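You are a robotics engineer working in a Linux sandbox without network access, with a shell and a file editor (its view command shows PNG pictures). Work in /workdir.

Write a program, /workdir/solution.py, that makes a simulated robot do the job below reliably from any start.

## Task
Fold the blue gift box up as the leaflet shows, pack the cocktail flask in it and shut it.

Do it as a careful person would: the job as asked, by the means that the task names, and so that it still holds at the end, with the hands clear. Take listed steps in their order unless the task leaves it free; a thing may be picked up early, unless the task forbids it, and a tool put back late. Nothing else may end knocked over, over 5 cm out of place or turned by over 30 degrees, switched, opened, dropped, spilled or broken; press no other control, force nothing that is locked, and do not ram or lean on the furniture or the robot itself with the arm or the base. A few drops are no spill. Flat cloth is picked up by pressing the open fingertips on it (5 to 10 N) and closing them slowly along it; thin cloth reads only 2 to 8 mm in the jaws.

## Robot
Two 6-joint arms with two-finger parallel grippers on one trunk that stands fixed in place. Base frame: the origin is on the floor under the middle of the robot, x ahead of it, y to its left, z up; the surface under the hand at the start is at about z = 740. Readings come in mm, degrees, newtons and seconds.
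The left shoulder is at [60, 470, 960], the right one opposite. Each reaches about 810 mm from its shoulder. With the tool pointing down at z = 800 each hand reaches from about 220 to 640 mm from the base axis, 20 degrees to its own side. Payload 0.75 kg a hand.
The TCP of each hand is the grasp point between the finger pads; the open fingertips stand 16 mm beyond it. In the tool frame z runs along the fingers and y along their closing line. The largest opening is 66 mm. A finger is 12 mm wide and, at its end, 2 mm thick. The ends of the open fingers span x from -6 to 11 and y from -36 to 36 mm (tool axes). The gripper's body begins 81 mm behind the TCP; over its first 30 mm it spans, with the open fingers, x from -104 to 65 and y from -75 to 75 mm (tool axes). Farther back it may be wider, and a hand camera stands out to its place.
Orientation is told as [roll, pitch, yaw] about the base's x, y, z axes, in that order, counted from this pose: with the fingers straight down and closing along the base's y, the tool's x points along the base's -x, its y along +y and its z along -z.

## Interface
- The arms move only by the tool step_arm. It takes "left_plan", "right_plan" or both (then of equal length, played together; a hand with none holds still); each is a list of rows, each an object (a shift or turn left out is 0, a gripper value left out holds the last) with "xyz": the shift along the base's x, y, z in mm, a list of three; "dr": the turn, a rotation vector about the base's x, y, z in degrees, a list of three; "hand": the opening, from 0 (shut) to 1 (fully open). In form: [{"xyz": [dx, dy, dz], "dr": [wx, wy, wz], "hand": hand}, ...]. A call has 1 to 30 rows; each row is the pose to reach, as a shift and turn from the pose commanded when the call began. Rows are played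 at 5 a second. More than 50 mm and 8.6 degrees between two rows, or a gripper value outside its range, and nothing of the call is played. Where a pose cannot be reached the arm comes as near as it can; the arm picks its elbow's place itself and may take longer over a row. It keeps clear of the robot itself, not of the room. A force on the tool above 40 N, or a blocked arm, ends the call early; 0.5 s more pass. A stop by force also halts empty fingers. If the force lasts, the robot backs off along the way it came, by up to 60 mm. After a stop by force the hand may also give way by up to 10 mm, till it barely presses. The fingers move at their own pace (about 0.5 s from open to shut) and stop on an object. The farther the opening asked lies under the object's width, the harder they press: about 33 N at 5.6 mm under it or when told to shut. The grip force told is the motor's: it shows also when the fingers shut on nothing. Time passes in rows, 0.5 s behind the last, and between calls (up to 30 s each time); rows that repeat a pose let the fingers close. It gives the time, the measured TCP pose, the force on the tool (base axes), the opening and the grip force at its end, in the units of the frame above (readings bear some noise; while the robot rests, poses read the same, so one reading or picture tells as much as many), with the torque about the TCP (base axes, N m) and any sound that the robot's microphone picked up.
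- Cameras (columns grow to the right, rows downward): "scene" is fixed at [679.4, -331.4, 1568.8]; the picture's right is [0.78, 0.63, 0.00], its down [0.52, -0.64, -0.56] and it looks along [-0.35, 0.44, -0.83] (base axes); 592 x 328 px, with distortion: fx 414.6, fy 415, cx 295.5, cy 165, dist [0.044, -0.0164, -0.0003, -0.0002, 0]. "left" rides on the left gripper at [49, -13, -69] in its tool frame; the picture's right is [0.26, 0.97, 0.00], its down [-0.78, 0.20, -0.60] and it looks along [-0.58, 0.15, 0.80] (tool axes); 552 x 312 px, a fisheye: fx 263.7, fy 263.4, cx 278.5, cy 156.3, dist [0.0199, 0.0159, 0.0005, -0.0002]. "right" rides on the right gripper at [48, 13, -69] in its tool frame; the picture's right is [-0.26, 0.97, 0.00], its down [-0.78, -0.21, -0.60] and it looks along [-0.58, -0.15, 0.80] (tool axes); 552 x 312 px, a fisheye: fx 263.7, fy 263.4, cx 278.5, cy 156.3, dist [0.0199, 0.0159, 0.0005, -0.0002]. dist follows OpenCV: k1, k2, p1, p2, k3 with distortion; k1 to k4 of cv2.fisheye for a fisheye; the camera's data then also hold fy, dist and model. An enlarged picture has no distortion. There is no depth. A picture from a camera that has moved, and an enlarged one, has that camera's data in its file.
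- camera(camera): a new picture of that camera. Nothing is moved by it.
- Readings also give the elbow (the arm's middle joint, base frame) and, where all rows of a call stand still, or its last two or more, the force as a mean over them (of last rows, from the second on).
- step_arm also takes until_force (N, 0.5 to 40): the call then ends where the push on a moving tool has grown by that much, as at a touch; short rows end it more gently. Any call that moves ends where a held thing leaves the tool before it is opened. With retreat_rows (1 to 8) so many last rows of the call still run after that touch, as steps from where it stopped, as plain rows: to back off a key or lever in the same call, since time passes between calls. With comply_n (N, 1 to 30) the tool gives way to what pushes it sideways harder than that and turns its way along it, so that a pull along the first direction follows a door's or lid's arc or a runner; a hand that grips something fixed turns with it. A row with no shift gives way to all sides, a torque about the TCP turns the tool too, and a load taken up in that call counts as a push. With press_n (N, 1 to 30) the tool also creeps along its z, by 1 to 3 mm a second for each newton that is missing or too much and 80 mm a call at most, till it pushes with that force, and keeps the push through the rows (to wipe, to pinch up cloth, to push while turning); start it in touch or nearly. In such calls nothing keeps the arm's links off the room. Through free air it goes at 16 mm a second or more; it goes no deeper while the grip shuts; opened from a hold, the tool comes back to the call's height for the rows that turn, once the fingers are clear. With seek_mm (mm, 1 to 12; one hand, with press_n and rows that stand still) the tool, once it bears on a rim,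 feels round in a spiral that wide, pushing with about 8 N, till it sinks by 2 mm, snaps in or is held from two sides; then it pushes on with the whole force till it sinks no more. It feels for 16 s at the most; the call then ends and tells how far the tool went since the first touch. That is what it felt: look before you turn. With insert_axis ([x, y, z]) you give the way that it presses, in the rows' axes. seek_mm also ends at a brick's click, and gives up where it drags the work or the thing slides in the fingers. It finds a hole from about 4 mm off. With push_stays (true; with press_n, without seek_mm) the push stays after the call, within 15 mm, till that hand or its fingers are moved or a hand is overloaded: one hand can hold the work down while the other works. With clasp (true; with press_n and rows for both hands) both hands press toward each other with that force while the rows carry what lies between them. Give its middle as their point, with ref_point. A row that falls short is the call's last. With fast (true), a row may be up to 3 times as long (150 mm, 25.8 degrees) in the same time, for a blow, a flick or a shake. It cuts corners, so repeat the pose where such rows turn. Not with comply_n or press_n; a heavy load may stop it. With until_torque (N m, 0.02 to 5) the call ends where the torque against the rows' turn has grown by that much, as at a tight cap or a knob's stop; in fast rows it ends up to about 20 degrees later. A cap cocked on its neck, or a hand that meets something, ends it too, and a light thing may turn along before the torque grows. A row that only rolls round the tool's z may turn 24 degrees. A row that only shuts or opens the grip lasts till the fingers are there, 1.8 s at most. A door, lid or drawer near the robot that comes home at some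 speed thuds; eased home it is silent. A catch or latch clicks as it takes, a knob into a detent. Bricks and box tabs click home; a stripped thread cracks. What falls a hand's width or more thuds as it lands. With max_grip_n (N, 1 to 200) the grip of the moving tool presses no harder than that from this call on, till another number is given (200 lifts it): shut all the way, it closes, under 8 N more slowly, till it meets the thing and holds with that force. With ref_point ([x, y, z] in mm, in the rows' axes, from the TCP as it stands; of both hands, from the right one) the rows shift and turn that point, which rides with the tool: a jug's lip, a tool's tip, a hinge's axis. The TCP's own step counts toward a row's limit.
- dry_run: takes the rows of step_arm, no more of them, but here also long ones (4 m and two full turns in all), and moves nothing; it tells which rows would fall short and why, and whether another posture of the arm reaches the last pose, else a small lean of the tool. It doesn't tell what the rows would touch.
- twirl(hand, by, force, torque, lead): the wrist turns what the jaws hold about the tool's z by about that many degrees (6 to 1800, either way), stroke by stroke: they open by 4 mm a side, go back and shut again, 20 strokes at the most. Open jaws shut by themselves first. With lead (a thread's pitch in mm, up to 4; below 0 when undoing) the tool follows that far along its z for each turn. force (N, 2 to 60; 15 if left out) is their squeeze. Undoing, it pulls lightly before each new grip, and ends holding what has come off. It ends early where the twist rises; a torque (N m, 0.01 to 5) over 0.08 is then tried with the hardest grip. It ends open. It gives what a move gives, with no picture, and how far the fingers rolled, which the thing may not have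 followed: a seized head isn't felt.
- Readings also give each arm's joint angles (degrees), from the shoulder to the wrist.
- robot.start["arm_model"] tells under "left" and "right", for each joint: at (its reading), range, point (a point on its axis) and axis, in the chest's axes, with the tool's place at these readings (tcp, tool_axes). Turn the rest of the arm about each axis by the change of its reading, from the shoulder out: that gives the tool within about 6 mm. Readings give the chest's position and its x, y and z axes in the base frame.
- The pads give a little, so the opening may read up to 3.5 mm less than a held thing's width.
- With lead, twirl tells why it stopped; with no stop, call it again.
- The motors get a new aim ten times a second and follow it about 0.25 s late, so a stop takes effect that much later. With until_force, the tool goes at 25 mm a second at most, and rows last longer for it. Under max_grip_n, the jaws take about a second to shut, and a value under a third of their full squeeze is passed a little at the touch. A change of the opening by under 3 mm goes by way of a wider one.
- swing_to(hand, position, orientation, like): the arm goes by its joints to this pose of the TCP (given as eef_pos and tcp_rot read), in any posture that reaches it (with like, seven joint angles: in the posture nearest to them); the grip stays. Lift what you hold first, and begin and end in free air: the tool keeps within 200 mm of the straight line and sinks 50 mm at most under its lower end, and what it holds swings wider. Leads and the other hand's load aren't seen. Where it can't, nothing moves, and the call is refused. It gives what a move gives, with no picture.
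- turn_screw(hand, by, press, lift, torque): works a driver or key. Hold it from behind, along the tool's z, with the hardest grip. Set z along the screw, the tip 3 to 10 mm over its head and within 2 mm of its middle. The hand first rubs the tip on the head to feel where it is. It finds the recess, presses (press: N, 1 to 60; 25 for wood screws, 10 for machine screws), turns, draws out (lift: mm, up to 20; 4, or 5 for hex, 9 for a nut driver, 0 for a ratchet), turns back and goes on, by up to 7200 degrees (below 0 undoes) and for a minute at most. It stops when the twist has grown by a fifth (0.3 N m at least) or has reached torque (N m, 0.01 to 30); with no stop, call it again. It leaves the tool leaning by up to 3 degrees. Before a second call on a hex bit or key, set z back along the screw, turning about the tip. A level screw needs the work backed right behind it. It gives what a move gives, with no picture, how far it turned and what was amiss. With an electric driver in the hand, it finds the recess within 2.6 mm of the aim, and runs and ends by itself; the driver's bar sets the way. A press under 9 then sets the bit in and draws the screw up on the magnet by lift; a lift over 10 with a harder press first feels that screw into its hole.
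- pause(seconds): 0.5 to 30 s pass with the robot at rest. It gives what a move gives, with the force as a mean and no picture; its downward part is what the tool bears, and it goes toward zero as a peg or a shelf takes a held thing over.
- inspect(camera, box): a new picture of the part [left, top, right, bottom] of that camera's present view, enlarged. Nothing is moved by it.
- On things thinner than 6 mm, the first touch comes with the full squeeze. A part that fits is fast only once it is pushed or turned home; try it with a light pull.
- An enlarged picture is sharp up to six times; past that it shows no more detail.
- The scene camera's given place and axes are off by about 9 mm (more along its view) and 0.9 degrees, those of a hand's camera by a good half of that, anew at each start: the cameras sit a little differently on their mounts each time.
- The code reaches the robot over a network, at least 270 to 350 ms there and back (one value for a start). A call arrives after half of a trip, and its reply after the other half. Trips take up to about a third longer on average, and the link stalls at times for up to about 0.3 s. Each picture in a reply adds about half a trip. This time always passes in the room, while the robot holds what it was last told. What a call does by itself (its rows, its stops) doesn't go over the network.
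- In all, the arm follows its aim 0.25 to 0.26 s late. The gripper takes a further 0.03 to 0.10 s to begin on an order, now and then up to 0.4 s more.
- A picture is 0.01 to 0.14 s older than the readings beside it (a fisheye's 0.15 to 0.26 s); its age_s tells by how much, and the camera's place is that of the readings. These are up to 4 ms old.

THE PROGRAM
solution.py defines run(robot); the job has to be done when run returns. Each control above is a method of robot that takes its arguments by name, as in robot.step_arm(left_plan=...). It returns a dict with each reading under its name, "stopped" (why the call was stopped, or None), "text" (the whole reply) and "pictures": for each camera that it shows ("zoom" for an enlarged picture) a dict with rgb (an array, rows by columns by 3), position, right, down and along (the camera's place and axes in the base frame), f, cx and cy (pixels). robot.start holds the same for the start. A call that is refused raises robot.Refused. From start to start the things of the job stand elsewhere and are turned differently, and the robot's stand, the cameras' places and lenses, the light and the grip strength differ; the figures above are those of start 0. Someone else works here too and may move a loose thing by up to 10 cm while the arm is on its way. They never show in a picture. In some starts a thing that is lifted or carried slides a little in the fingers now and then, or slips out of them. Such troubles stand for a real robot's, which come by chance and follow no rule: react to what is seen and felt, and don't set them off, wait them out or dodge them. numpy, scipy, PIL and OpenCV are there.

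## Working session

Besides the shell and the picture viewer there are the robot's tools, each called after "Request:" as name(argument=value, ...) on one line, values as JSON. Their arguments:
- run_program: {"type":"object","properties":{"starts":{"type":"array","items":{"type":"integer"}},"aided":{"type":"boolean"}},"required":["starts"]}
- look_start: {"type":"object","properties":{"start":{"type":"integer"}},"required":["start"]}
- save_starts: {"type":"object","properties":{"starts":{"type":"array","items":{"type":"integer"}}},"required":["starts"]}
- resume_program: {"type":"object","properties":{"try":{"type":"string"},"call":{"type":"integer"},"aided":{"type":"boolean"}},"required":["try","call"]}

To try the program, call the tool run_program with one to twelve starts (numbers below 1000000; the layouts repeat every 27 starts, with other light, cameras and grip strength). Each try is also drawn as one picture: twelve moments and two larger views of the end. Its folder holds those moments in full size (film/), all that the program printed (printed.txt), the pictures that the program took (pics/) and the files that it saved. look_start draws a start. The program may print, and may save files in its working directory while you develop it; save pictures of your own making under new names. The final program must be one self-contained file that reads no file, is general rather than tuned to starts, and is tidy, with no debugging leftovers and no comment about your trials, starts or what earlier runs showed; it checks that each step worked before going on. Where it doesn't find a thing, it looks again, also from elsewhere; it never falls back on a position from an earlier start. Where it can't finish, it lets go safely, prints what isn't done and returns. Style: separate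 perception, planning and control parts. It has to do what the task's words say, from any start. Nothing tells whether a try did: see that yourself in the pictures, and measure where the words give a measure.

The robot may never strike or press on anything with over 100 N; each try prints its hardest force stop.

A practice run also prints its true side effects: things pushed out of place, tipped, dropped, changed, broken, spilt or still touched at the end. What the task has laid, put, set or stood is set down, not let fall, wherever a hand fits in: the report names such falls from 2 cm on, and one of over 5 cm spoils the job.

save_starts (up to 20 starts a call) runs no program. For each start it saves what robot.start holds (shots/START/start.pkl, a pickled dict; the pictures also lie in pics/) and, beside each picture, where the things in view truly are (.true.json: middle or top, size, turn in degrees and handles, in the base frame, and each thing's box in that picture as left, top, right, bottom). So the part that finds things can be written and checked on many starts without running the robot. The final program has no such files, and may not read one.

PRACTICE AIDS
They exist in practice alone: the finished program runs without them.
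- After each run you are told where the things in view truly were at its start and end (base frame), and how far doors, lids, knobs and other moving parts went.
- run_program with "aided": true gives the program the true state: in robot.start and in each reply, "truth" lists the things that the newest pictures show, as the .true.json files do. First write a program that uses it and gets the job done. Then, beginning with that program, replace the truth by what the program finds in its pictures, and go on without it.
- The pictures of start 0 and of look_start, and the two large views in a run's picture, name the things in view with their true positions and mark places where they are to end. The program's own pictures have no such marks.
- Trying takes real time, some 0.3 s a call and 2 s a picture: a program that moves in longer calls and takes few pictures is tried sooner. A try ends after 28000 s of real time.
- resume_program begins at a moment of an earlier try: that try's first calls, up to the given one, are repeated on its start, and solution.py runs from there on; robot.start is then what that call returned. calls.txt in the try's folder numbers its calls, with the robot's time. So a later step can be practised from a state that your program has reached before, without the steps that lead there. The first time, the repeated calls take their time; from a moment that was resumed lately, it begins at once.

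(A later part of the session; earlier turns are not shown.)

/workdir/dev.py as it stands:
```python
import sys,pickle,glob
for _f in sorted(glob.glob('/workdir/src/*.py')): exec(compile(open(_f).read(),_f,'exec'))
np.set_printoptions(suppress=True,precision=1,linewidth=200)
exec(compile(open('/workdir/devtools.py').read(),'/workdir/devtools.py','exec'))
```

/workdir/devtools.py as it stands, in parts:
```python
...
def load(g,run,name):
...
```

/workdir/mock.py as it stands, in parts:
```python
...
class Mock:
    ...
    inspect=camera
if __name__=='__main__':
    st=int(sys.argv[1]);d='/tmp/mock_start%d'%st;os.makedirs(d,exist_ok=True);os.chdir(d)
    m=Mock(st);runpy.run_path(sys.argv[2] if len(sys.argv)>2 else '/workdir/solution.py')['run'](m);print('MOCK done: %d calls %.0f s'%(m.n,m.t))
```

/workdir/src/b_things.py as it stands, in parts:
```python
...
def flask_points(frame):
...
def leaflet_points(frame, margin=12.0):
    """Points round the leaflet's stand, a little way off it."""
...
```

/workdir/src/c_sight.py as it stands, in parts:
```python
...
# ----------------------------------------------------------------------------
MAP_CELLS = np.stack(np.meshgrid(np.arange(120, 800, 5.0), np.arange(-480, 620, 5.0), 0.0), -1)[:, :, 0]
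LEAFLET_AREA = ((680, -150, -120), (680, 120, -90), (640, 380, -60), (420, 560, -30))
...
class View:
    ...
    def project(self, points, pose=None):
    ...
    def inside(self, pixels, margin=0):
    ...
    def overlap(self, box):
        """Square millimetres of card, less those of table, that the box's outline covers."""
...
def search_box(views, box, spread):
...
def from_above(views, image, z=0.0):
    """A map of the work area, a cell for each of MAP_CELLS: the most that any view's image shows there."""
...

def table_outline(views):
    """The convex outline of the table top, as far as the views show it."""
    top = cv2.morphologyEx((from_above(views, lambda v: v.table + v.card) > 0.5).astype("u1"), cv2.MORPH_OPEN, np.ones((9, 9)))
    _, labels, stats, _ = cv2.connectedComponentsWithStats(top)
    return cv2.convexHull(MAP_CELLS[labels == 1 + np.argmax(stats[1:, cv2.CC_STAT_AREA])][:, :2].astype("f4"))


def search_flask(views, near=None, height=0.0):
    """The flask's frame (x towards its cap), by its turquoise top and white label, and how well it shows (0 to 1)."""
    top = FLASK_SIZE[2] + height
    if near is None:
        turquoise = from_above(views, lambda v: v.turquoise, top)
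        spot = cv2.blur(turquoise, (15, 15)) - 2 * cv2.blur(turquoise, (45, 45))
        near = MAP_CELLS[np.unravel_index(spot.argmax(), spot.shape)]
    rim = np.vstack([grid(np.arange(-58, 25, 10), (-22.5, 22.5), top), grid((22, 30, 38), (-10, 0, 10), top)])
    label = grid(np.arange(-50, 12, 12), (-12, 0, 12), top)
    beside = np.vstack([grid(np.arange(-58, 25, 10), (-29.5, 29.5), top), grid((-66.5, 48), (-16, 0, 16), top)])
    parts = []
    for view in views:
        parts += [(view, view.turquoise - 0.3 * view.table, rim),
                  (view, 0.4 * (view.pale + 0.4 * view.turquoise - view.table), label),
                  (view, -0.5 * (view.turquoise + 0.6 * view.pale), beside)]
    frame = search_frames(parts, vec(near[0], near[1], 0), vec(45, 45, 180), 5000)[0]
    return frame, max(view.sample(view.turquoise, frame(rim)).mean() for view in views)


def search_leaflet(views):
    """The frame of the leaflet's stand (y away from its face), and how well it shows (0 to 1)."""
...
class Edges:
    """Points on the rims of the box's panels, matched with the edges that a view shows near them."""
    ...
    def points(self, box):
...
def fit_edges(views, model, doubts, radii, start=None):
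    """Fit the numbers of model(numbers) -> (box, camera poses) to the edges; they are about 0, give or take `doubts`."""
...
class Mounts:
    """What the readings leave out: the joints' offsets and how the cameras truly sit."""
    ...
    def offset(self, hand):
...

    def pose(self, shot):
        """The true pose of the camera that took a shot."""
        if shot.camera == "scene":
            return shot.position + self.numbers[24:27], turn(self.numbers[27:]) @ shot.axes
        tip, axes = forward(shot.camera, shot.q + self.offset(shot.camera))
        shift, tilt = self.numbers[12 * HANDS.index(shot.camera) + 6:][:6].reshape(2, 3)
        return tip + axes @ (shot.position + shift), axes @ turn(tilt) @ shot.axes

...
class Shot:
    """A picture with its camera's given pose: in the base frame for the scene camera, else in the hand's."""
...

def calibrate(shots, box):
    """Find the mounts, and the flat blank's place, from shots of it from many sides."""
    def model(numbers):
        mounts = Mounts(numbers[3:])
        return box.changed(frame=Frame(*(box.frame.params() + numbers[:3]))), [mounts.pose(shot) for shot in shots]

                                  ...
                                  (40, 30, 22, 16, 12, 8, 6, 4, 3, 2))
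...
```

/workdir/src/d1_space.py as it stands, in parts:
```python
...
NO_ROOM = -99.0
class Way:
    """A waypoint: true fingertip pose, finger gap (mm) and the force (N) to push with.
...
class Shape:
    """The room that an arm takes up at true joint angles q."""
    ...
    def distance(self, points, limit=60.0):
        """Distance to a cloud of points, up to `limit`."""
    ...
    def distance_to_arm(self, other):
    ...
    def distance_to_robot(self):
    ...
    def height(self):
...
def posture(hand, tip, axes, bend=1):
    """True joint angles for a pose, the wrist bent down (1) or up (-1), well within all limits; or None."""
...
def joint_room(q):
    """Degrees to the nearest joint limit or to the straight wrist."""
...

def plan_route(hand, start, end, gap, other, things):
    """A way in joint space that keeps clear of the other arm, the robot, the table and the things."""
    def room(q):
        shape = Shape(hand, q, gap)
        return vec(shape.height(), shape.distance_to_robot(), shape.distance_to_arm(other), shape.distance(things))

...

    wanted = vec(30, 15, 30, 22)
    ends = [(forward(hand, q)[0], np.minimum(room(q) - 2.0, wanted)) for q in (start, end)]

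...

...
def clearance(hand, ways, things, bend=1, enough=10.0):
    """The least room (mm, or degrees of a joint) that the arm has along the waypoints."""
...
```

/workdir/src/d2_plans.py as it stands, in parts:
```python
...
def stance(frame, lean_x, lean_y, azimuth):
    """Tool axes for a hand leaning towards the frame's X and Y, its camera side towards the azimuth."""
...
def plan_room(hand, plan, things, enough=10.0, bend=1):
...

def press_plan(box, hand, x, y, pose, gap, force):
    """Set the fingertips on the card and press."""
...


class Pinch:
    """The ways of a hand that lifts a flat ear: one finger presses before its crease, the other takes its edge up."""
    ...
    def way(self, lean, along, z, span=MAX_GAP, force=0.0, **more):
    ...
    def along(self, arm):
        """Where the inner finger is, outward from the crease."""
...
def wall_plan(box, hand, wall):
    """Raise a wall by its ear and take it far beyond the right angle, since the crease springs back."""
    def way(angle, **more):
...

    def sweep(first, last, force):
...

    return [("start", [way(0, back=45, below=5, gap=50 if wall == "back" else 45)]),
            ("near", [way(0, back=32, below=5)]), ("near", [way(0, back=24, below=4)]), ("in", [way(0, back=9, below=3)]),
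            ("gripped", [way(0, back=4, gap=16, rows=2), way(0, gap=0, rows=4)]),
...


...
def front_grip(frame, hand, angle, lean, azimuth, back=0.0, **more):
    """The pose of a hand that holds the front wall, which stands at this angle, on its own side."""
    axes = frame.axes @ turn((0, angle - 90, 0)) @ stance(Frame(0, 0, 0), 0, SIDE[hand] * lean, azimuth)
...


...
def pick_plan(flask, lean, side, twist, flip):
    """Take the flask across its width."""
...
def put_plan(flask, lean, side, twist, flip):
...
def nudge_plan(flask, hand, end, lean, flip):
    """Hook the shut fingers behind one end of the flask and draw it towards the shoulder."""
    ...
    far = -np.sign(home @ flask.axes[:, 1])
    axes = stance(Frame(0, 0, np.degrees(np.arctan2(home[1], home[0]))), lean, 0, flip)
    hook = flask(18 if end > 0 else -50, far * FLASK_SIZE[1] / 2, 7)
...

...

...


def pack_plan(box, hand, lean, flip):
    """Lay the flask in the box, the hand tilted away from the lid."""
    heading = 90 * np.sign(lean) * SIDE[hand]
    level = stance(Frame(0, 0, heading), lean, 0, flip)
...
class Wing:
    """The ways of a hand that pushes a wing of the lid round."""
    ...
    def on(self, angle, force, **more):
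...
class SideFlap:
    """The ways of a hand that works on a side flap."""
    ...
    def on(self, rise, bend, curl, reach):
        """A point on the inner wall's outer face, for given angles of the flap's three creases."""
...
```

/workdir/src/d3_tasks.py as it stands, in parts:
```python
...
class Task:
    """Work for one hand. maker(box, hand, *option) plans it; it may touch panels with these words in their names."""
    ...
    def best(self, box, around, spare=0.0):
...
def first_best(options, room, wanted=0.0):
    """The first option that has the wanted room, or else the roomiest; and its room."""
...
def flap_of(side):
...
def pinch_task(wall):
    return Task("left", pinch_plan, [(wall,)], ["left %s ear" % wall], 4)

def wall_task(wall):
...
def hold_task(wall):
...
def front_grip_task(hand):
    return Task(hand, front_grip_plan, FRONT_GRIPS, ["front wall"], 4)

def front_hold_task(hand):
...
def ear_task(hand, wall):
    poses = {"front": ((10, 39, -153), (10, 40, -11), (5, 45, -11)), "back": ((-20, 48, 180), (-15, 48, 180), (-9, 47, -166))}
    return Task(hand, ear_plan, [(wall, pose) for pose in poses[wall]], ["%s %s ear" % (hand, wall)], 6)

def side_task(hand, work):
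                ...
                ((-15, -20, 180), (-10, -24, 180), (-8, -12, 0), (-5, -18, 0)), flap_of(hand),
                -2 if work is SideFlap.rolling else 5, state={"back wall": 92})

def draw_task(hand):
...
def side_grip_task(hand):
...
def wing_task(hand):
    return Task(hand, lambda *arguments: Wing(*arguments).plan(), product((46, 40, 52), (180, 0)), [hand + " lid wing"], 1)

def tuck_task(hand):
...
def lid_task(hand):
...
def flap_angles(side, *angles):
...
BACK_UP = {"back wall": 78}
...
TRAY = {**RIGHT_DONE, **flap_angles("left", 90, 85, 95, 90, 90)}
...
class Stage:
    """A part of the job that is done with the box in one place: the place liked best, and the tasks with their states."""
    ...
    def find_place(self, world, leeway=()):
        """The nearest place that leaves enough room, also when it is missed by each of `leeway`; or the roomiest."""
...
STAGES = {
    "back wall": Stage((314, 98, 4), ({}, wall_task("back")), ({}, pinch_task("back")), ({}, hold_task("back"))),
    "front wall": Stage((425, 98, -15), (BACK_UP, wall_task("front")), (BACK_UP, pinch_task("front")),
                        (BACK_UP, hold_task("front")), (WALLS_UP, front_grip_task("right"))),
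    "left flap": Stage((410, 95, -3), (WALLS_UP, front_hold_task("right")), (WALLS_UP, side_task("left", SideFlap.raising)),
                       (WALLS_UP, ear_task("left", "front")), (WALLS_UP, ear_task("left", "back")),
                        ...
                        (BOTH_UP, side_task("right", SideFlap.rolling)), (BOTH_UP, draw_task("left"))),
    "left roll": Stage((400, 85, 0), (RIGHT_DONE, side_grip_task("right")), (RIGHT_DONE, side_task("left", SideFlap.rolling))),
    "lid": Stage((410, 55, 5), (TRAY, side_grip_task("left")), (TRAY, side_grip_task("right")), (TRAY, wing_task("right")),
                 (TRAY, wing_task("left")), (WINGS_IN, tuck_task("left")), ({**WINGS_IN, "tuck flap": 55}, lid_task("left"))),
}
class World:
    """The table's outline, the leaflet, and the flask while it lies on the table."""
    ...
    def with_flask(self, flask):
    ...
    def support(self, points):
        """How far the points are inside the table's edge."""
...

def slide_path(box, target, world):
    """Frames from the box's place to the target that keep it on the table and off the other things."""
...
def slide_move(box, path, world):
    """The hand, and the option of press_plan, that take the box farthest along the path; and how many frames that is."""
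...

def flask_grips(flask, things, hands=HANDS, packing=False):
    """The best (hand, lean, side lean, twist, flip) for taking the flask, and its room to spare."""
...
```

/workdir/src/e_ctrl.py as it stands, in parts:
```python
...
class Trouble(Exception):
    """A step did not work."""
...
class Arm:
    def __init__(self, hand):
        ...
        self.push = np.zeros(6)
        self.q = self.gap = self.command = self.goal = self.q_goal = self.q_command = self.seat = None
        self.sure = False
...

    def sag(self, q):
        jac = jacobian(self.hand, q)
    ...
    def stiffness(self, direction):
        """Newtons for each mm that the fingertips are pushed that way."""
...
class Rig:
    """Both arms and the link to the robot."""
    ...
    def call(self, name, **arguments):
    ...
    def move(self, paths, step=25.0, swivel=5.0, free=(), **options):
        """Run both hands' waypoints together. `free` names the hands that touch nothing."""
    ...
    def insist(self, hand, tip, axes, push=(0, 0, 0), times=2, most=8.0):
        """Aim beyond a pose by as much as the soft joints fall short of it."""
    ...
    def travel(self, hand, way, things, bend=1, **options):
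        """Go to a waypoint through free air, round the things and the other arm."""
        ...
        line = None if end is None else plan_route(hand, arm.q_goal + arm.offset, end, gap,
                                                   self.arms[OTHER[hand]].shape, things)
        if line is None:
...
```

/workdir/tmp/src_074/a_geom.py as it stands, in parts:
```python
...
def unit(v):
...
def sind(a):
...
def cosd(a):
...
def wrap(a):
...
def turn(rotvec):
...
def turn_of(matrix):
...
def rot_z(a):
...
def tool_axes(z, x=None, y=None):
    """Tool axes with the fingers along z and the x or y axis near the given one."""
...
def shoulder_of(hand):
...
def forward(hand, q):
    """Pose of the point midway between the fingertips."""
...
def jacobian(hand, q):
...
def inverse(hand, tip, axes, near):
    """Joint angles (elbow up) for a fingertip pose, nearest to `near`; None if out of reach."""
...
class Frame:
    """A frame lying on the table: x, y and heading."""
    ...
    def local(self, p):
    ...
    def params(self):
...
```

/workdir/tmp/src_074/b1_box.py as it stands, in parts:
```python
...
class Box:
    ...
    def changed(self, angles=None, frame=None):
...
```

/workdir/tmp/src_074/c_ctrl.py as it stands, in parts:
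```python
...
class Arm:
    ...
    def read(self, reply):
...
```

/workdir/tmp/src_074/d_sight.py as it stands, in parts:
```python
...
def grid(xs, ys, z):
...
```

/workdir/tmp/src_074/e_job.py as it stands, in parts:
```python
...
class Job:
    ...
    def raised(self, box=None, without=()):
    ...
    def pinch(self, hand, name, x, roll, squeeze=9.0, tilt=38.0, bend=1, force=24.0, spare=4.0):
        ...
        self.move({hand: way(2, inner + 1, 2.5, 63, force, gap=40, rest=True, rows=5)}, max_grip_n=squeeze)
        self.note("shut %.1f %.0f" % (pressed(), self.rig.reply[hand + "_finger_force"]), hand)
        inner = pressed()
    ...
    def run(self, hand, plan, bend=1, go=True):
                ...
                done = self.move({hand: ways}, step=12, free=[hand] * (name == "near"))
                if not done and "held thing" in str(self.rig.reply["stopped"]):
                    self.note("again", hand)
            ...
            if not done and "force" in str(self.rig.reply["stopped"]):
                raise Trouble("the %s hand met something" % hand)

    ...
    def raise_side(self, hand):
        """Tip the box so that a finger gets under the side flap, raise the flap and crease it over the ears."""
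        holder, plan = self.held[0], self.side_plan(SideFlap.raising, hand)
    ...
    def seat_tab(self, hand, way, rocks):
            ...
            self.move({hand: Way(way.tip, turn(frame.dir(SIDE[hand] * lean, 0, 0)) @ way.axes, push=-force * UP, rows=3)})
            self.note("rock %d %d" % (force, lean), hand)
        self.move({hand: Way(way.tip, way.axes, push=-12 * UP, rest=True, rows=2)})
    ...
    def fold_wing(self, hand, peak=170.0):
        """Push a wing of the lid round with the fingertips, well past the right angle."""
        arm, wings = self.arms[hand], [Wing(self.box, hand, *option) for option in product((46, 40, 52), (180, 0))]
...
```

View /workdir/tmp/a.png

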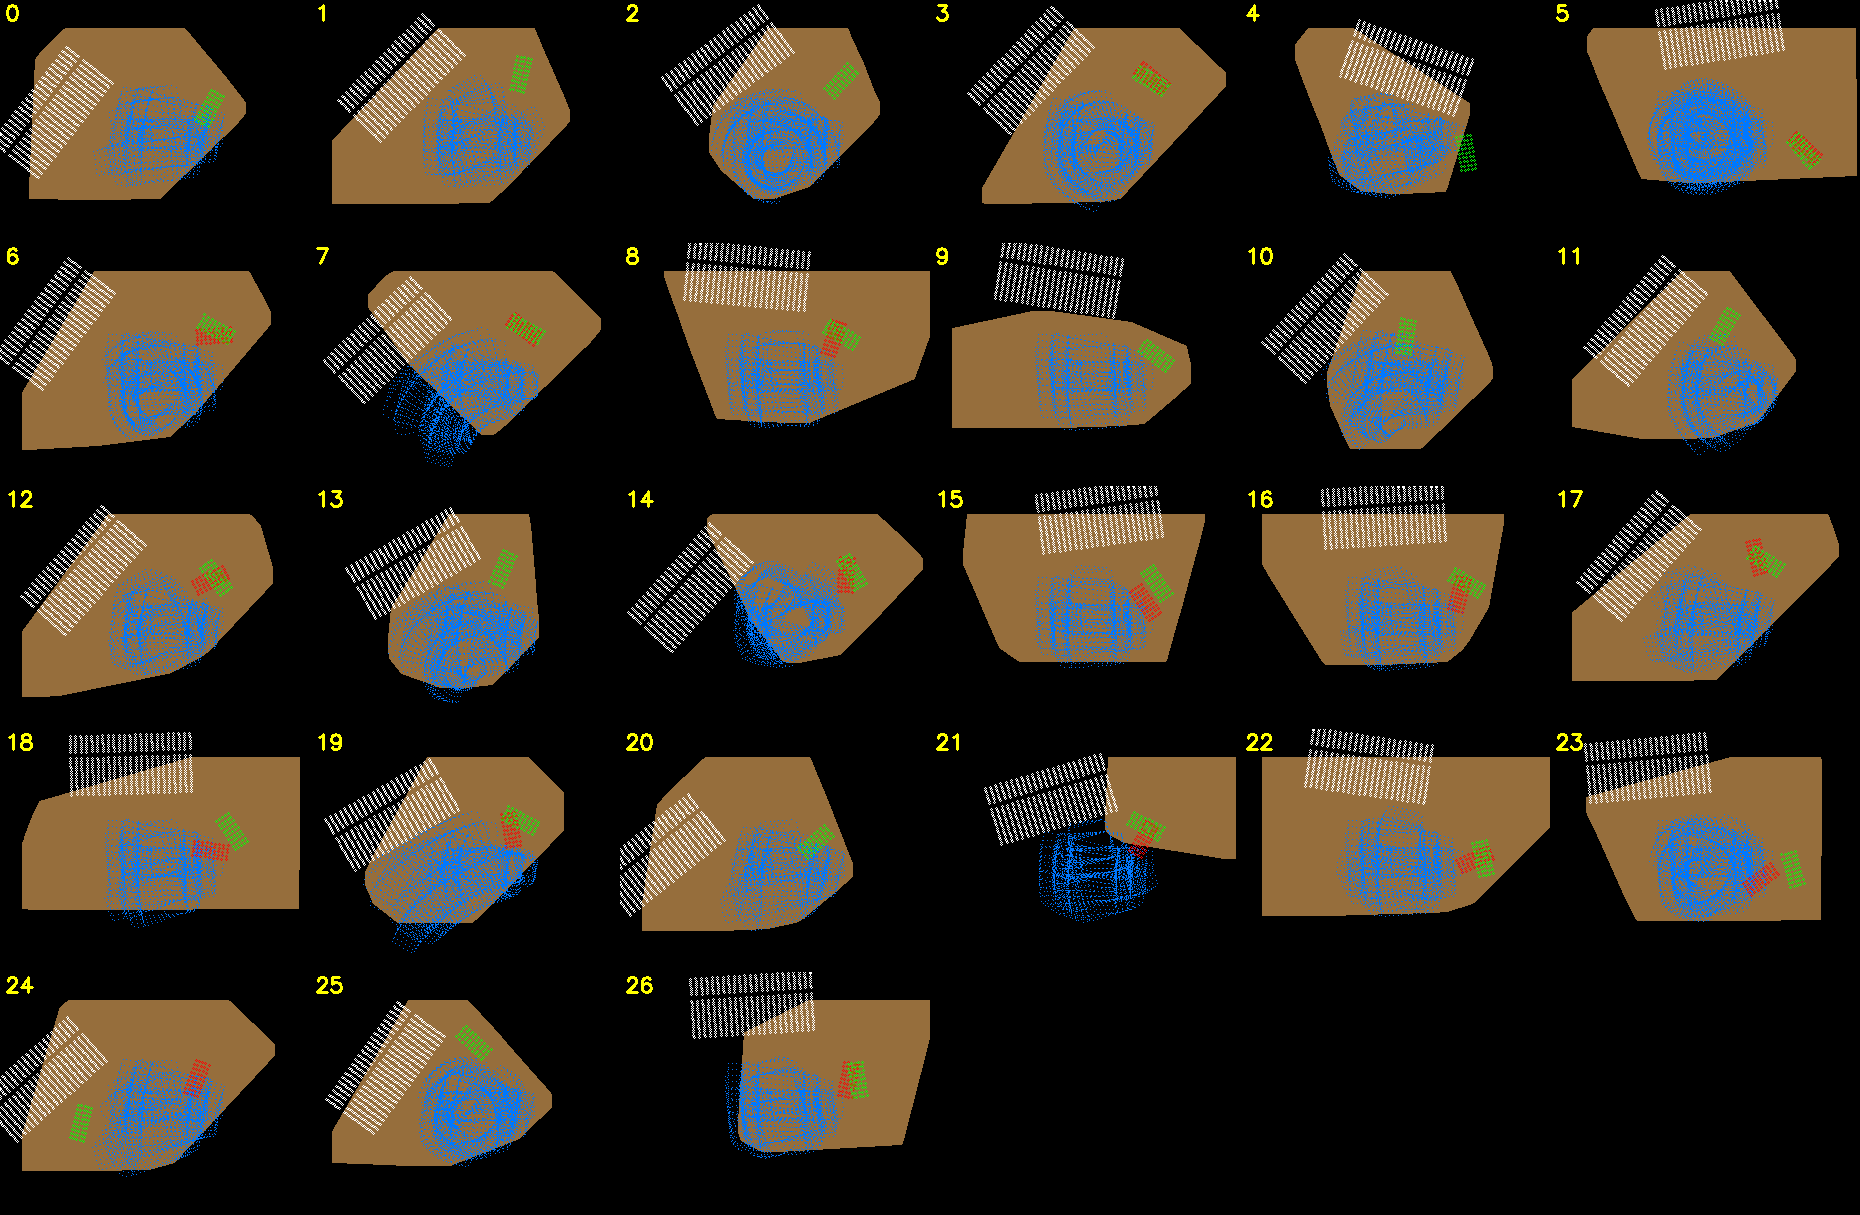

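```bash
cd /workdir && python3 - <<'E'
p='src/d2_plans.py';s=open(p).read()
s=s.replace('''[way(0, back=45, below=5, gap=50 if wall == "back" else 45)]),
            ("near", [way(0, back=32, below=5)]), ("near"''','''[way(0, back=36, below=5, gap=50 if wall == "back" else 45)]),
            ("near", [way(0, back=30, below=5)]), ("near"''')
open(p,'w').write(s)
p='src/d3_tasks.py';s=open(p).read()
a=s.index('def flask_grips')
s=s[:a]+'''def flask_grip(hand, flask, things):
    """The best option of pick_plan, and its room to spare."""
    askew = [(0, 0), (8, 0), (-8, 0), (0, 12), (0, -12), *product((8, -8), (12, -12))]
    options = [(lean, side, twist, flip) for (side, twist), lean, flip
               in product(askew, (20, -20, 30, -30, 10, -10, 0, 40, -40), (0, 180))]
    option, room = first_best(options, lambda o: plan_room(hand, pick_plan(flask, *o), things) - 7)
    return option, room + 3.5


def packing_grip(flask, box, things):
    """The best (lean, flip) for the right hand to take the flask and lay it in the box, and its room to spare."""
    lid = box.raised(without=["wall", "ear"])

    def room(option):
        pick, pack = plan_room("right", pick_plan(flask, option[0], 0, 0, option[1]), things), pack_plan(box, *option)
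        return (pick if pick < 0 else min(pick, plan_room("right", pack, []), plan_room("right", pack[:1], lid))) - 7

    return first_best(product((20, -20, 30, -30, 10, -10), (0, 180)), room)


def in_the_way(flask, boxes):
    return cdist(flask_points(flask)[:, :2], np.vstack([box.points()[::2] for box in boxes])[:, :2]).min() < 35


def flask_places(near, world):
    """Frames on the table, the nearest first."""
    spots = grid(np.arange(240, 640, 20), np.arange(-400, 200, 20), 0)[:, :2]
    spots = spots[cdist(spots, world.fixed[:, :2]).min(1) > 90]
    for x, y in spots[np.argsort(np.linalg.norm(spots - near[:2], axis=1))]:
        if world.support([(x, y, 0)]) > 60:
            away = np.degrees(np.arctan2(y - shoulder_of("right")[1], x - shoulder_of("right")[0]))
            for heading in (0, 180, -20, 160, 20, 200, -45, 135):
                frame = Frame(x, y, away + heading)
                if world.support(flask_points(frame)[::4]) > 25:
                    yield frame


def find_parking(grip, flask, boxes, tray, world):
    """A place for the flask, out of the way of these boxes, where the right hand can take it again beside the tray."""
    taken, things = np.vstack([box.points()[::2] for box in boxes])[:, :2], np.vstack([world.fixed, tray.raised()])
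    for frame in flask_places(flask.origin, world):
        if (cdist([frame.origin[:2]], taken).min() > 60 and cdist(flask_points(frame)[::2, :2], taken).min() > 42
                and plan_room("right", put_plan(frame, *grip), world.fixed) >= 4
                and all(packing_grip(Frame(*(frame.params() + miss)), tray, things)[1] >= 0 for miss in ((8, 8, 6), (8, 8, -6)))):
            return frame
    return None


def find_relay(grip, world):
    """A place where the left hand can put the flask for the right hand to take it."""
    for frame in flask_places(vec(470, -10), world):
        if plan_room("left", put_plan(frame, *grip), world.fixed) >= 4 and flask_grip("right", frame, world.fixed)[1] >= 3:
            return frame
    return None


def nudge_move(flask, things):
    """The best (hand, end, lean, flip) for drawing the flask nearer, and its room to spare."""
    options = product(HANDS, (1, -1), (35, 45, 52), (0, 180))
    nearest = sorted(options, key=lambda o: np.linalg.norm((flask(40 * o[1], 0, 0) - shoulder_of(o[0]))[:2]))
    return first_best(nearest, lambda o: plan_room(o[0], nudge_plan(flask, *o), things) - 3)


'''
s=s.replace('Stage((425, 98, -15)','Stage((435, 92, -15)').replace('Stage((314, 98, 4)','Stage((322, 95, 4)')
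open(p,'w').write(s)
p='src/d2_plans.py';s=open(p).read()
s=s.replace('def pack_plan(box, hand, lean, flip):','def pack_plan(box, lean, flip):').replace('heading = 90 * np.sign(lean) * SIDE[hand]','heading = -90 * np.sign(lean)')
open(p,'w').write(s)
E
cat > tmp/s4.py <<'E'
exec(open('dev.py').read())
LEAF=pickle.load(open('tmp/leaf.pkl','rb'))
F=Frame(637,93,-133);lp=leaflet_points(Frame(*LEAF[25]))
for e in (1,-1):
  for lean in (45,52):
    print(e,lean,plan_room(L,nudge_plan(F,L,e,lean,180),lp),plan_room(L,nudge_plan(F,L,e,lean,0),lp))
    for n,w in nudge_plan(F,L,e,lean,0): print('  ',n,w[0].tip,np.degrees(inverse(L,w[0].tip,w[0].axes,vec(0,0,1.5,0,1.2,0))) if inverse(L,w[0].tip,w[0].axes,np.zeros(6)) is not None else None)
E
python3 tmp/s4.py
```

```text
1 45 -99.0 -99.0
   start [659.5  49.8 817. ] [-35.5  61.1  45.    3.5  28.9  -4.7]
   near [662.6  47.3 772. ] [-35.5  67.2  41.6   3.8  26.3  -5.1]
   down [662.6  47.3 750. ] [-35.5  70.   40.3   4.   24.8  -5.3]
   drawn [643.7  62.1 748. ] [-35.4  63.3  54.7   5.5  17.1  -6.8]
   up [616.2  83.7 757. ] [-35.3  55.   70.3   8.7   9.8 -10.1]
1 52 -99.0 -99.0
   start [659.5  49.8 817. ] [-35.6  58.2  55.    7.4  15.   -8.7]
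   near [662.6  47.3 772. ] [-35.6  64.4  51.5   9.1  12.3 -10.4]
   down [662.6  47.3 750. ] [-35.6  67.3  50.1  10.3  10.8 -11.7]
   drawn [643.7  62.1 748. ] [-35.5  62.1  61.7  23.8   4.6 -25.1]
   up [616.2  83.7 757. ] [-35.3  54.7  75.8 -34.2  -3.   32.8]
-1 45 -99.0 -99.0
   start [705.9  99.5 817. ] [-29.   65.9  35.4  -5.3  33.9   7.4]
   near [709.  97. 772.] [-29.   72.6  30.5  -5.5  32.1   7.6]
   down [709.  97. 750.] [-29.   75.7  28.5  -5.7  31.    7.8]
   drawn [690.1 111.8 748. ] [-28.7  66.7  47.6  -8.9  21.   11.5]
   up [662.6 133.4 757. ] [-28.1  57.5  65.  -16.1  13.1  19.3]
-1 52 -99.0 -99.0
   start [705.9  99.5 817. ] [-28.9  61.6  48.  -10.6  18.8  12.7]
   near [709.  97. 772.] [-28.9  68.1  43.9 -11.8  16.5  14. ]
   down [709.  97. 750.] [-28.9  71.1  42.1 -12.8  15.2  15. ]
   drawn [690.1 111.8 748. ] [-28.5  64.9  55.7 -26.    8.3  28.6]
   up [662.6 133.4 757. ] [-27.9  56.9  71.  -86.4   4.2  89.7]
```

```bash
cd /workdir && python3 - <<'E'
p='src/d2_plans.py';s=open(p).read()
a=s.index('    axes = stance(Frame(0, 0, np.degrees(np.arctan2(home');b=s.index('def pack_plan')
s=s[:a]+'''    facing = Frame(0, 0, np.degrees(np.arctan2(home[1], home[0])))
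    hook = flask(54, far * 9, 7) if end > 0 else flask(-52, far * FLASK_SIZE[1] / 2, 7)
    pull = unit(home - far * flask.axes[:, 1])

    def way(along, lift):
        return Way(hook + along * pull + lift * UP, stance(facing, lean - 0.2 * (along + 24), 0, flip), 0)

    return [("start", [way(-20, 70)]), ("near", [way(-24, 25)]), ("down", [way(-24, 3)]),
            ("drawn", [way(0, 1), way(30, 0), way(60, 0)]), ("up", [way(45, 8), way(45, 70)])]


'''+s[b:]
open(p,'w').write(s)
p='src/d3_tasks.py';s=open(p).read()
s=s.replace('(35, 45, 52), (0, 180))','(20, 30, 38, 44, 49), (0, 180))')
open(p,'w').write(s)
E
cat > tmp/s4.py <<'E'
exec(open('dev.py').read())
import json
LEAF=pickle.load(open('tmp/leaf.pkl','rb'))
for s in (1,2,10,11,12,13,17,25):
    T={t['name']:t for t in json.load(open(f'shots/{s}/pics/000_scene.true.json'))['things']};f=T['cocktail flask'];F=Frame(*f['centre'][:2],f['yaw'])
    lp=leaflet_points(Frame(*LEAF[s]));W=World(np.array([[[100,-600]],[[900,-600]],[[900,600]],[[100,600]]],'f4'),Frame(*LEAF[s]))
    g=flask_grip(L,F,lp);r=find_relay(g[0],W)
    print(s,flask_grip(R,F,lp),g,r and r.params(),nudge_move(F,lp))
E
time python3 tmp/s4.py
```

```text
1 ((40, 8, 12, 0), np.float64(1.497388251649932)) ((20, 0, 0, 0), -102.5) [460.    0.  184.6] (('right', 1, 30, 0), np.float64(3.481821395787792))
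2 ((-30, -8, 12, 0), np.float64(1.2099849946888295)) ((20, 0, 0, 0), -102.5) [460.    0.  184.6] (('right', -1, 30, 0), np.float64(2.7477011589897327))
10 ((20, 0, 0, 0), -102.5) ((20, 0, 0, 0), np.float64(5.423279455338324)) [460.    0.  184.6] (('left', 1, 20, 0), 7.0)
11 ((20, 0, 0, 0), -102.5) ((40, 0, 0, 0), np.float64(6.226440577484251)) [460.  -20.  183.4] (('left', 1, 20, 0), np.float64(6.3769996175496395))
12 ((-20, 8, -12, 0), np.float64(4.478102033315888)) ((20, 0, 0, 0), -102.5) [460.    0.  184.6] (('right', -1, 30, 0), np.float64(6.654100403154349))
13 ((20, 0, 0, 0), -102.5) ((-40, 8, -12, 180), np.float64(0.9915100601035398)) [460.  -20.    3.4] (('left', -1, 38, 0), np.float64(2.5528745254941416))
17 ((-40, -8, 0, 0), np.float64(4.559065490454223)) ((20, 0, 0, 0), -102.5) [460.    0.  184.6] (('right', -1, 30, 0), np.float64(1.942069433129343))
25 ((20, 0, 0, 0), -102.5) ((20, 0, 0, 0), -102.5) [460.    0.  184.6] (('left', 1, 44, 0), np.float64(1.7489035290739672))
real	0m0.703s
user	0m0.835s
sys	0m0.048s
```

```bash
cd /workdir && python3 - <<'E'
p='src/c_sight.py';s=open(p).read()
a=s.index('def table_outline');b=s.index('def search_flask')
s=s[:a]+'''def table_outline(views, standing):
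    """The convex outline of the table top, as far as the views show it; `standing` are points known to be on it."""
    seen = sum(from_above([view], lambda v: v.table + v.card) > 0.5 for view in views) >= min(2, len(views) // 4 + 1)
    _, labels, stats, _ = cv2.connectedComponentsWithStats(cv2.morphologyEx(seen.astype("u1"), cv2.MORPH_OPEN, np.ones((9, 9))))
    large = 1 + np.flatnonzero(stats[1:, cv2.CC_STAT_AREA] > 0.25 * stats[1:, cv2.CC_STAT_AREA].max(initial=0))
    return cv2.convexHull(np.vstack([MAP_CELLS[np.isin(labels, large)], standing])[:, :2].astype("f4"))


'''+s[b:]
a=s.index('def calibrate')
s=s[:a]+'''def calibrate(shots, box, doubts=(30, 30, 6)):
    """Find the mounts, and the flat blank's place, from shots of it from many sides; and how well they agree."""
    def model(numbers):
        mounts = Mounts(numbers[3:])
        return box.changed(frame=Frame(*(box.frame.params() + numbers[:3]))), [mounts.pose(shot) for shot in shots]

    numbers, _, edges = fit_edges([shot.view for shot in shots], model, np.r_[doubts, Mounts.DOUBTS],
                                  (40, 30, 22, 16, 12, 8, 6, 4, 3, 2))
    return Mounts(numbers[3:]), model(numbers)[0], min((e.agreeing + 10) / (e.known + 10) for e in edges)


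def agreement(views, box):
    """The share of the box's outline, of what is seen of it, that has card within and table without."""
    edges = [Edges(view, box, 2) for view in views]
    return sum(e.agreeing for e in edges) / (sum(e.known for e in edges) + 5)


def locate_box(views, box, spread, loose):
    """The box as the views show it. It is known to `spread` (mm, mm, degrees), and its creases to `loose` (degrees)."""
    if spread[0] > 12:
        box = search_box(views, box, 2 * vec(*spread))
    for name, doubt in loose.items():
        if doubt > 8:
            angles = box.angles[name] + doubt * np.linspace(-2.5, 2.5, 15)
            scores = [sum(view.overlap(box.changed({name: a})) for view in views) - 60 * ((a - box.angles[name]) / doubt) ** 2
                      for a in angles]
            box = box.changed({name: angles[np.argmax(scores)]})
    poses = [(view.position, view.axes) for view in views]

    def model(numbers):
        return box.changed({name: box.angles[name] + turned for name, turned in zip(loose, numbers[3:])},
                           Frame(*(box.frame.params() + numbers[:3]))), poses

    numbers, doubts, _ = fit_edges(views, model, np.r_[spread, list(loose.values())], (14, 10, 7, 5, 3.5, 2.5))
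    return model(numbers)[0], doubts


class Eyes:
    """Takes the pictures."""

    def __init__(self, rig):
        self.rig, self.mounts = rig, Mounts()
        self.first = {camera: Shot(camera, rig.reply["pictures"][camera], rig.arms.get(camera)) for camera in CAMERAS}

    def shot(self, camera):
        return Shot(camera, self.rig.call("camera", camera=camera)["pictures"][camera], self.rig.arms.get(camera))

    def zoom(self, points, margin=40.0):
        """An enlarged shot of the scene round these points."""
        view = self.mounts.view(self.first["scene"])
        pixels, size = view.project(points), vec(*view.card.shape[::-1])
        rim = margin * view.lens["f"] / np.linalg.norm(points.mean(0) - view.position)
        low, high = np.clip(pixels.min(0) - rim, 0, size - 40), np.clip(pixels.max(0) + rim, 40, size)
        reply = self.rig.call("inspect", camera="scene", box=[int(v) for v in (*low, *high)])
        return Shot("scene", reply["pictures"]["zoom"])

    def sees(self, hand, points):
        """Whether a good part of the points lies in the view of the hand's camera."""
        shot = self.first[hand]
        pixels = shot.view.project(points, self.mounts.pose(shot, self.rig.arms[hand].q))
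        return shot.view.inside(pixels).mean() > 0.15

    def views(self, points, margin=40.0):
        """New views of these points from all cameras that have them in sight."""
        shots = [self.zoom(points, margin)] + [self.shot(hand) for hand in HANDS if self.sees(hand, points)]
        return [self.mounts.view(shot) for shot in shots]


'''
s=s.replace('''    def pose(self, shot):
        """The true pose of the camera that took a shot."""''','''    def pose(self, shot, q=None):
        """The true pose of the camera that took a shot; or its pose at other joint readings."""''')
s=s.replace("forward(shot.camera, shot.q + self.offset","forward(shot.camera, (shot.q if q is None else q) + self.offset")
s=s.replace("MAP_CELLS = ",'CAMERAS = ("scene", *HANDS)\nMAP_CELLS = ',1)
open(p,'w').write(s)

p='src/d1_space.py';s=open(p).read()
s=s.replace("def plan_route(hand, start, end, gap, other, things):","def plan_route(hand, start, end, gap, other, things, load=None):")
s=s.replace('''        return vec(shape.height(), shape.distance_to_robot(), shape.distance_to_arm(other), shape.distance(things))''','''        loaded = 60.0 if load is None else cdist(shape.tip + load @ shape.axes.T, things).min()
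        return vec(shape.height(), shape.distance_to_robot(), shape.distance_to_arm(other), shape.distance(things), loaded)''')
s=s.replace("wanted = vec(30, 15, 30, 22)","wanted = vec(30, 15, 30, 22, 28)")
open(p,'w').write(s)

p='src/e_ctrl.py';s=open(p).read()
s=s.replace("self.q_command = self.seat = None","self.q_command = self.load = None")
s=s.replace("self.arms[OTHER[hand]].shape, things)","self.arms[OTHER[hand]].shape, things, arm.load)")
s=s.replace('''    def sag(self, q):''','''    def set_offset(self, offset):
        self.offset, self.goal = offset, forward(self.hand, self.q_goal + offset)

    def sag(self, q):''',1)
open(p,'w').write(s)

p='src/d2_plans.py';s=open(p).read()
s=s.replace('''    return [("start", [way(0, back=36, below=5, gap=50 if wall == "back" else 45)]),
            ("near", [way(0, back=30, below=5)]), ("near", [way(0, back=24, below=4)]), ("in", [way(0, back=9, below=3)]),
            ("gripped", [way(0, back=4, gap=16, rows=2), way(0, gap=0, rows=4)]),
            ("raised", sweep(0, 72, 0)),''','''    now = int(np.clip(box.angles[wall + " wall"], 0, 66))
    return [("start", [way(now, back=36, below=5, gap=50 if wall == "back" else 45)]),
            ("near", [way(now, back=30, below=5)]), ("near", [way(now, back=24, below=4)]), ("in", [way(now, back=9, below=3)]),
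            ("gripped", [way(now, back=4, gap=16, rows=2), way(now, gap=0, rows=4)]),
            ("raised", sweep(now, 72, 0)),''')
s=s.replace('''def press_plan(''','''def view_way(hand, target, azimuth, elevation, distance, roll=0.0):
    """The pose from which the hand's camera looks at the target, over the fingers."""
    sight = -vec(cosd(elevation) * cosd(azimuth), cosd(elevation) * sind(azimuth), sind(elevation))
    camera, aim = vec(48.5, -13 * SIDE[hand], -69 - TIP), vec(-0.45, 0.12 * SIDE[hand], 0.88)
    axes = tool_axes(sight, x=-UP) @ rot_z(np.radians(roll)) @ tool_axes(aim, x=vec(1, 0, 0)).T
    return Way(target - distance * sight - axes @ camera, axes, MAX_GAP)


def press_plan(''',1)
open(p,'w').write(s)

p='src/d3_tasks.py';s=open(p).read()
s=s.replace('''def slide_path(''','''def watch_way(hand, target, things, distance=400.0, azimuth=100.0):
    """A pose, on the hand's own side and out of the way, from which its camera sees the target."""
    ways = [view_way(hand, target, SIDE[hand] * (azimuth + a), e, distance + d, roll)
            for d, e, a, roll in product((0, -50, 50), (38, 48, 60), (0, 15, -15, 30, 45), (0, 40, -40))]
    return first_best(ways, lambda way: clearance(hand, [way], things, enough=16) + 0 - 16
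                      + min(Shape(hand, posture(hand, way.tip, way.axes), MAX_GAP).distance(things) - 40, 0)
                      if posture(hand, way.tip, way.axes) is not None else NO_ROOM)[0]


def survey_ways(hand, target, things, other, count=7):
    """Poses for pictures of the flat blank that together tell the most about the joints' offsets."""
    rng, options = np.random.default_rng(1), []
    for _ in range(900):
        way = view_way(hand, target + rng.uniform(-40, 40, 3) * (1, 1, 0), rng.uniform(0, 360), rng.uniform(42, 88),
                       rng.uniform(220, 340), rng.uniform(0, 360))
        q = posture(hand, way.tip, way.axes)
        if q is not None and joint_room(q) > 12:
            shape = Shape(hand, q, MAX_GAP)
            if min(shape.height() - 75, shape.distance_to_robot() - 45, shape.distance(things) - 55, shape.distance_to_arm(other) - 55) > 0:
                jac = jacobian(hand, q)
                jac[:3] += np.cross(jac[3:].T, target - way.tip).T
                slopes = np.hstack([np.radians(jac), np.vstack([way.axes, np.zeros((3, 3))]), np.eye(6)[:, [0, 1, 5]] * (1, 1, 0.02)])
                slopes *= vec(1, 1, 1, 250, 250, 250)[:, None]
                options.append((way, q, slopes.T @ slopes))
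    known, chosen = np.diag(vec(1.5, 1, 1, 3, 3, 3, 5, 5, 5, 10, 10, 3) ** -2), []
    for _ in range(min(count, len(options))):
        chosen.append(options.pop(int(np.argmax([np.linalg.slogdet(known + option[2])[1] for option in options]))))
        known = known + chosen[-1][2]
    return [way for way, q, _ in sorted(chosen, key=lambda option: option[1][5])]


def slide_path(''',1)
a=s.index('def watch_way');b=s.index('def survey_ways')
s=s[:a]+'''def watch_way(hand, target, things, distance=400.0, azimuth=100.0):
    """A pose, on the hand's own side and out of the way, from which its camera sees the target."""
    def room(way):
        q = posture(hand, way.tip, way.axes)
        if q is None:
            return NO_ROOM
        shape = Shape(hand, q, MAX_GAP)
        return min(joint_room(q) - 10, shape.distance_to_robot() - 35, shape.distance(things) - 40, 0.0)

    options = product((0, -50, 50), (38, 48, 60), (0, 15, -15, 30, 45), (0, 40, -40))
    return first_best((view_way(hand, target, SIDE[hand] * (azimuth + a), e, distance + d, roll) for d, e, a, roll in options), room)[0]


'''+s[b:]
open(p,'w').write(s)
E
cat > src/f_job.py <<'E'
# ----------------------------------------------------------------------------
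# The job
# ----------------------------------------------------------------------------
STILL, TOUCHED, PUSHED, LOST = (2.0, 2.0, 0.8), (6.0, 6.0, 3.0), (14.0, 14.0, 8.0), (70.0, 70.0, 25.0)
SLIDE_MISSES = ((7, 0, 0), (-7, 0, 0), (0, 0, 3), (0, 0, -3))
ROCKS = ((6, 0), (14, 10), (14, -6), (18, 0), (20, 10), (20, -8), (24, 0), (24, 12), (26, 0))


class Worker:
    """What the hands and eyes can do, and what they know of the things."""

    def __init__(self, robot):
        self.rig = Rig(robot)
        self.eyes = Eyes(self.rig)
        self.arms, self.move = self.rig.arms, self.rig.move
        self.box = self.world = self.held = None
        self.places = {}

    def things(self):
        return np.vstack([self.box.points(), self.world.points])

    def around(self, hand):
        return np.vstack([self.world.points, self.arms[OTHER[hand]].shape.points])

    def go(self, hand, way, bend=1):
        self.rig.travel(hand, way, self.things(), bend, max_grip_n=200)

    def watch(self, hand, distance=400.0, azimuth=100.0):
        """Take the hand out of the way, to where its camera sees the box."""
        way = watch_way(hand, self.box.frame(0, 0, 45), np.vstack([self.box.points(), self.around(hand)]), distance, azimuth)
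        if np.linalg.norm(way.tip - self.arms[hand].tip) > 25:
            self.go(hand, way)

    def look(self, spread=TOUCHED, loose=None):
        """Find the box anew. `loose` gives the creases that may have changed: (expected angle or None, doubt)."""
        loose = loose or {}
        guess = self.box.changed({name: angle for name, (angle, _) in loose.items() if angle is not None})
        doubts = {name: doubt for name, (_, doubt) in loose.items()}
        self.box = self.find_box(guess, spread, doubts)

    def find_box(self, guess, spread, doubts):
        views = self.eyes.views(guess.points(), 30 + 2 * spread[0])
        box = locate_box(views, guess, spread, doubts)[0]
        if agreement(views, box) < 0.7:
            views = self.eyes.views(guess.points(), 140)
            box = locate_box(views, guess, LOST, doubts)[0]
        return box

    def approach(self, task):
        """Bring the hand to the start of a task, see that the box is still there, and return the option chosen."""
        for _ in range(3):
            option, room = task.best(self.box, self.around(task.hand), 5.0)
            self.note("%s room %.0f" % (option, room))
            if room < -20:
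                raise Trouble("the %s hand has no room for its work" % task.hand)
            self.go(task.hand, task.plan(self.box, option)[0][1][0], task.bend)
            before = self.box.points()
            if not self.held:
                self.look(STILL)
            if np.abs(self.box.points() - before).max() < 12:
                return option
        raise Trouble("the box does not stay in its place")

    def run(self, hand, steps):
        for name, ways in steps:
            if not isinstance(ways, list):
                done = self.rig.grip(hand, ways)
            else:
                done = self.move({hand: ways}, step=12, free=[hand] * (name == "near"))
                if not done and "held thing" in str(self.rig.reply["stopped"]):
                    done = self.move({hand: ways[-1]}, step=12)
            self.note(name, hand)
            if not done and "force" in str(self.rig.reply["stopped"]):
                raise Trouble("the %s hand met something" % hand)

    def prepare(self, task):
        """Approach a task; its steps, from where the hand then is."""
        option = self.approach(task)
        return task.plan(self.box, option)[bool(self.held):]

    def perform(self, task):
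        self.run(task.hand, self.prepare(task))

    def back_off(self, hand, distance=60.0):
        tip, axes = self.arms[hand].goal
        self.move({hand: [Way(tip), Way(tip + 6 * UP), Way(tip + 6 * UP - distance * axes[:, 2])]})

    def attach(self, hand):
        """From now on the box goes where this hand goes."""
        self.held = hand, *self.arms[hand].pose

    def holding(self, frame=None, lift=0.0, **more):
        """The holding hand's pose with the box in this frame."""
        (_, tip, axes), now = self.held, self.box.frame
        frame = frame or now
        return Way(frame(now.local(tip)) + lift * UP, frame.axes @ now.axes.T @ axes, **more)

    def turned_hold(self, point, rotation, **more):
        """The holding hand's pose, turned about a point of the box's frame."""
        (_, tip, axes), frame = self.held, self.box.frame
        turned = turn(frame.dir(rotation))
        return Way(frame(point) + turned @ (tip - frame(point)), turned @ axes, **more)

    def tilt_front_wall(self, angle):
        way = self.turned_hold(PANELS["front wall"].hinge, (0, angle - self.box.angles["front wall"], 0), push=-14 * UP, rows=3)
        self.held, self.box = (self.held[0], way.tip, way.axes), self.box.changed({"front wall": angle})
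        self.move({self.held[0]: way})

    def carry_box(self, target):
        hand, there = self.held[0], self.holding(target, rows=2)
        self.move({hand: [self.holding(lift=3), self.holding(target, lift=3)]}, step=15, swivel=4)
        self.move({hand: there})
        self.held, self.box = (hand, there.tip, there.axes), self.box.changed(frame=target)
        self.move({hand: self.holding(push=-20 * UP, rest=True, rows=3)})
        self.note("carried", hand)

    def let_go(self, gap=34.0):
        hand, self.held = self.held[0], None
        self.move({hand: Way(*self.arms[hand].pose, push=-2 * UP, rest=True, rows=2)})
        self.rig.grip(hand, gap, 2)
        self.back_off(hand, 70)


class Job(Worker):
    def do(self):
        self.survey()
        self.clear_table()
        for wall in ("back", "front"):
            self.raise_wall(wall)
        for hand in HANDS:
            self.prepare_side(hand)
        self.lock_sides()
        self.pack_flask()
        self.fold_wings()
        self.shut_lid()

    # -- finding everything --------------------------------------------------
    def survey(self):
        """Find the things roughly, then calibrate arms and cameras on the flat blank and find them well."""
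        views = [shot.view for shot in self.eyes.first.values()]
        self.box = search_box(views, Box(Frame(350, 100, 0)), (200, 250, 180))
        self.find_world(views)
        for _ in range(3):
            for hand in HANDS:
                self.watch(hand, 520)
            shots = [self.eyes.shot(camera) for camera in CAMERAS]
            self.box = search_box([shot.view for shot in shots], Box(Frame(350, 100, 0)), (200, 250, 180))
            for hand in HANDS:
                for way in survey_ways(hand, self.box.frame(50, 0, 0), self.world.fixed, self.arms[OTHER[hand]].shape):
                    self.go(hand, way)
                    shots.append(self.eyes.shot(hand))
                self.watch(hand, 520)
            shots.append(self.eyes.zoom(self.box.points(), 70))
            mounts, box, agreeing = self.calibrate(shots, self.box)
            self.note("calibrated %.2f %s" % (agreeing, mounts.numbers))
            if agreeing > 0.75:
                self.eyes.mounts, self.box = mounts, box
                for hand, arm in self.arms.items():
                    arm.set_offset(mounts.offset(hand))
                return self.find_world([mounts.view(shot) for shot in shots])
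        raise Trouble("the flat box was not found")

    calibrate = staticmethod(calibrate)

    def find_world(self, views):
        leaflet, shown = search_leaflet(views[:3] + views[3::3])
        flask, seen = search_flask(views)
        standing = np.vstack([self.box.points(["base"]), flask_points(flask)[:45 * (seen > 0.5)]])
        self.world = World(table_outline(views, standing), leaflet, flask if seen > 0.5 else None)
        self.note("leaflet %s %.2f flask %s %.2f" % (leaflet.params(), shown, flask.params(), seen))

    def find_flask(self):
        """Look for the flask where it was, then all over the table, also from other sides."""
        for attempt in range(4):
            near = self.world.flask if attempt == 0 else None
            if attempt > 1:
                for hand in HANDS:
                    self.go(hand, watch_way(hand, vec(480, -50, TABLE_Z), np.vstack([self.box.points(), self.around(hand)]),
                                            450, 50 * attempt))
            area = MAP_CELLS[::20, ::20].reshape(-1, 3) + TABLE_Z * UP
            views = self.eyes.views(flask_points(near) if near else area, 110)
            flask, seen = search_flask(views, near and near.origin)
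            if seen > 0.6:
                self.world = self.world.with_flask(flask)
                return flask
        raise Trouble("the flask was not found")

    # -- the flask -----------------------------------------------------------
    def clear_table(self):
        """Choose where the box will lie for each part of the job, and take the flask out of the way."""
        empty = self.world.with_flask(None)
        self.places = {name: stage.find_place(empty, SLIDE_MISSES * ("wall" in name)) for name, stage in STAGES.items()}
        self.note("places %s" % [place.params() for place in self.places.values()])
        boxes = [Box(place, STAGES[name].work[0][0]) for name, place in self.places.items()]
        boxes += [box.changed(frame=frame) for box, stage in ((self.box, "back wall"), (boxes[0].changed(BACK_UP), "front wall"))
                  for frame in slide_path(box, self.places[stage], empty)]
        self.park_flask(boxes)

    def park_flask(self, boxes):
        """See that the flask lies clear of these boxes, where the right hand can take it to pack it."""
        tray = Box(self.places["lid"], TRAY)
        for attempt in range(7):
            flask, world = self.find_flask(), self.world
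            if not in_the_way(flask, boxes) and packing_grip(flask, tray, np.vstack([world.fixed, tray.raised()]))[1] >= 0:
                return
            things = np.vstack([world.fixed, self.box.raised()])
            for hand in HANDS[::-1]:
                grip, room = flask_grip(hand, flask, things)
                place = room >= 2 - attempt and (find_parking(grip, flask, boxes, tray, world) if hand == "right" else find_relay(grip, world))
                if place:
                    if self.pick_flask(hand, grip):
                        self.put_flask(hand, put_plan(place, *grip), place)
                    break
            else:
                (hand, *option), room = nudge_move(flask, things)
                if room < -3:
                    break
                plan = self.reach_for_flask(hand, lambda flask: nudge_plan(flask, hand, *option))
                self.run(hand, plan)
            self.watch(hand, 520)
        raise Trouble("the flask could not be brought to a good place")

    def reach_for_flask(self, hand, maker):
        """Go to the start of the plan that maker(flask) gives; that plan after a close look, or none if the flask has moved."""
        before = self.world.flask
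        self.go(hand, maker(before)[0][1][0])
        flask = self.find_flask()
        self.note("flask at %s" % flask.params())
        return maker(flask) if np.abs(flask_points(flask) - flask_points(before)).max() < 20 else []

    def pick_flask(self, hand, grip):
        arm, plan = self.arms[hand], self.reach_for_flask(hand, lambda flask: pick_plan(flask, *grip))
        self.run(hand, plan)
        if plan and self.has_flask(hand):
            tip, axes = plan[2][1][0].tip, plan[2][1][0].axes
            arm.load = (flask_points(self.world.flask) - 12 * UP - tip) @ axes
            self.world = self.world.with_flask(None)
            return True
        self.rig.grip(hand, MAX_GAP)
        return False

    def has_flask(self, hand):
        return abs(self.arms[hand].gap - FLASK_SIZE[1]) < 5

    def put_flask(self, hand, plan, place=None):
        try:
            self.go(hand, plan[0][1][0])
        except Trouble:
            if self.has_flask(hand):
                raise
        kept = self.has_flask(hand)
        self.run(hand, plan[1:] if kept else [("free", MAX_GAP)])
        self.arms[hand].load, self.world = None, self.world.with_flask(place if kept else None)
        return kept

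    def pack_flask(self):
        for _ in range(4):
            self.look(STILL)
            self.park_flask([self.box])
            (lean, flip), _ = packing_grip(self.world.flask, self.box, np.vstack([self.world.fixed, self.box.raised()]))
            if self.pick_flask("right", (lean, 0, 0, flip)):
                self.put_flask("right", pack_plan(self.box, lean, flip))
            self.watch("right")
            self.look()
            if self.flask_is_packed():
                return
        raise Trouble("the flask is not in the box")

    def flask_is_packed(self):
        self.watch("right", 300, 160)
        flask, seen = search_flask(self.eyes.views(self.box.points(["base"]), 60), self.box.frame.origin, CARD)
        corners = self.box.frame.local(flask_points(flask))
        self.note("packed %s %.2f" % (np.abs(corners).max(0), seen))
        self.watch("right")
        return seen > 0.4 and np.all(np.abs(corners[:, :2]) < (56, 86))

    # -- front and back wall -------------------------------------------------
    def raise_wall(self, wall):
        name, ear = wall + " wall", "left %s ear" % wall
        for _ in range(6):
            self.place_box(name)
            if self.box.angles[ear] < 12 and self.box.angles[name] < 12:
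                self.pinch_ear(wall)
                self.watch("left", 300)
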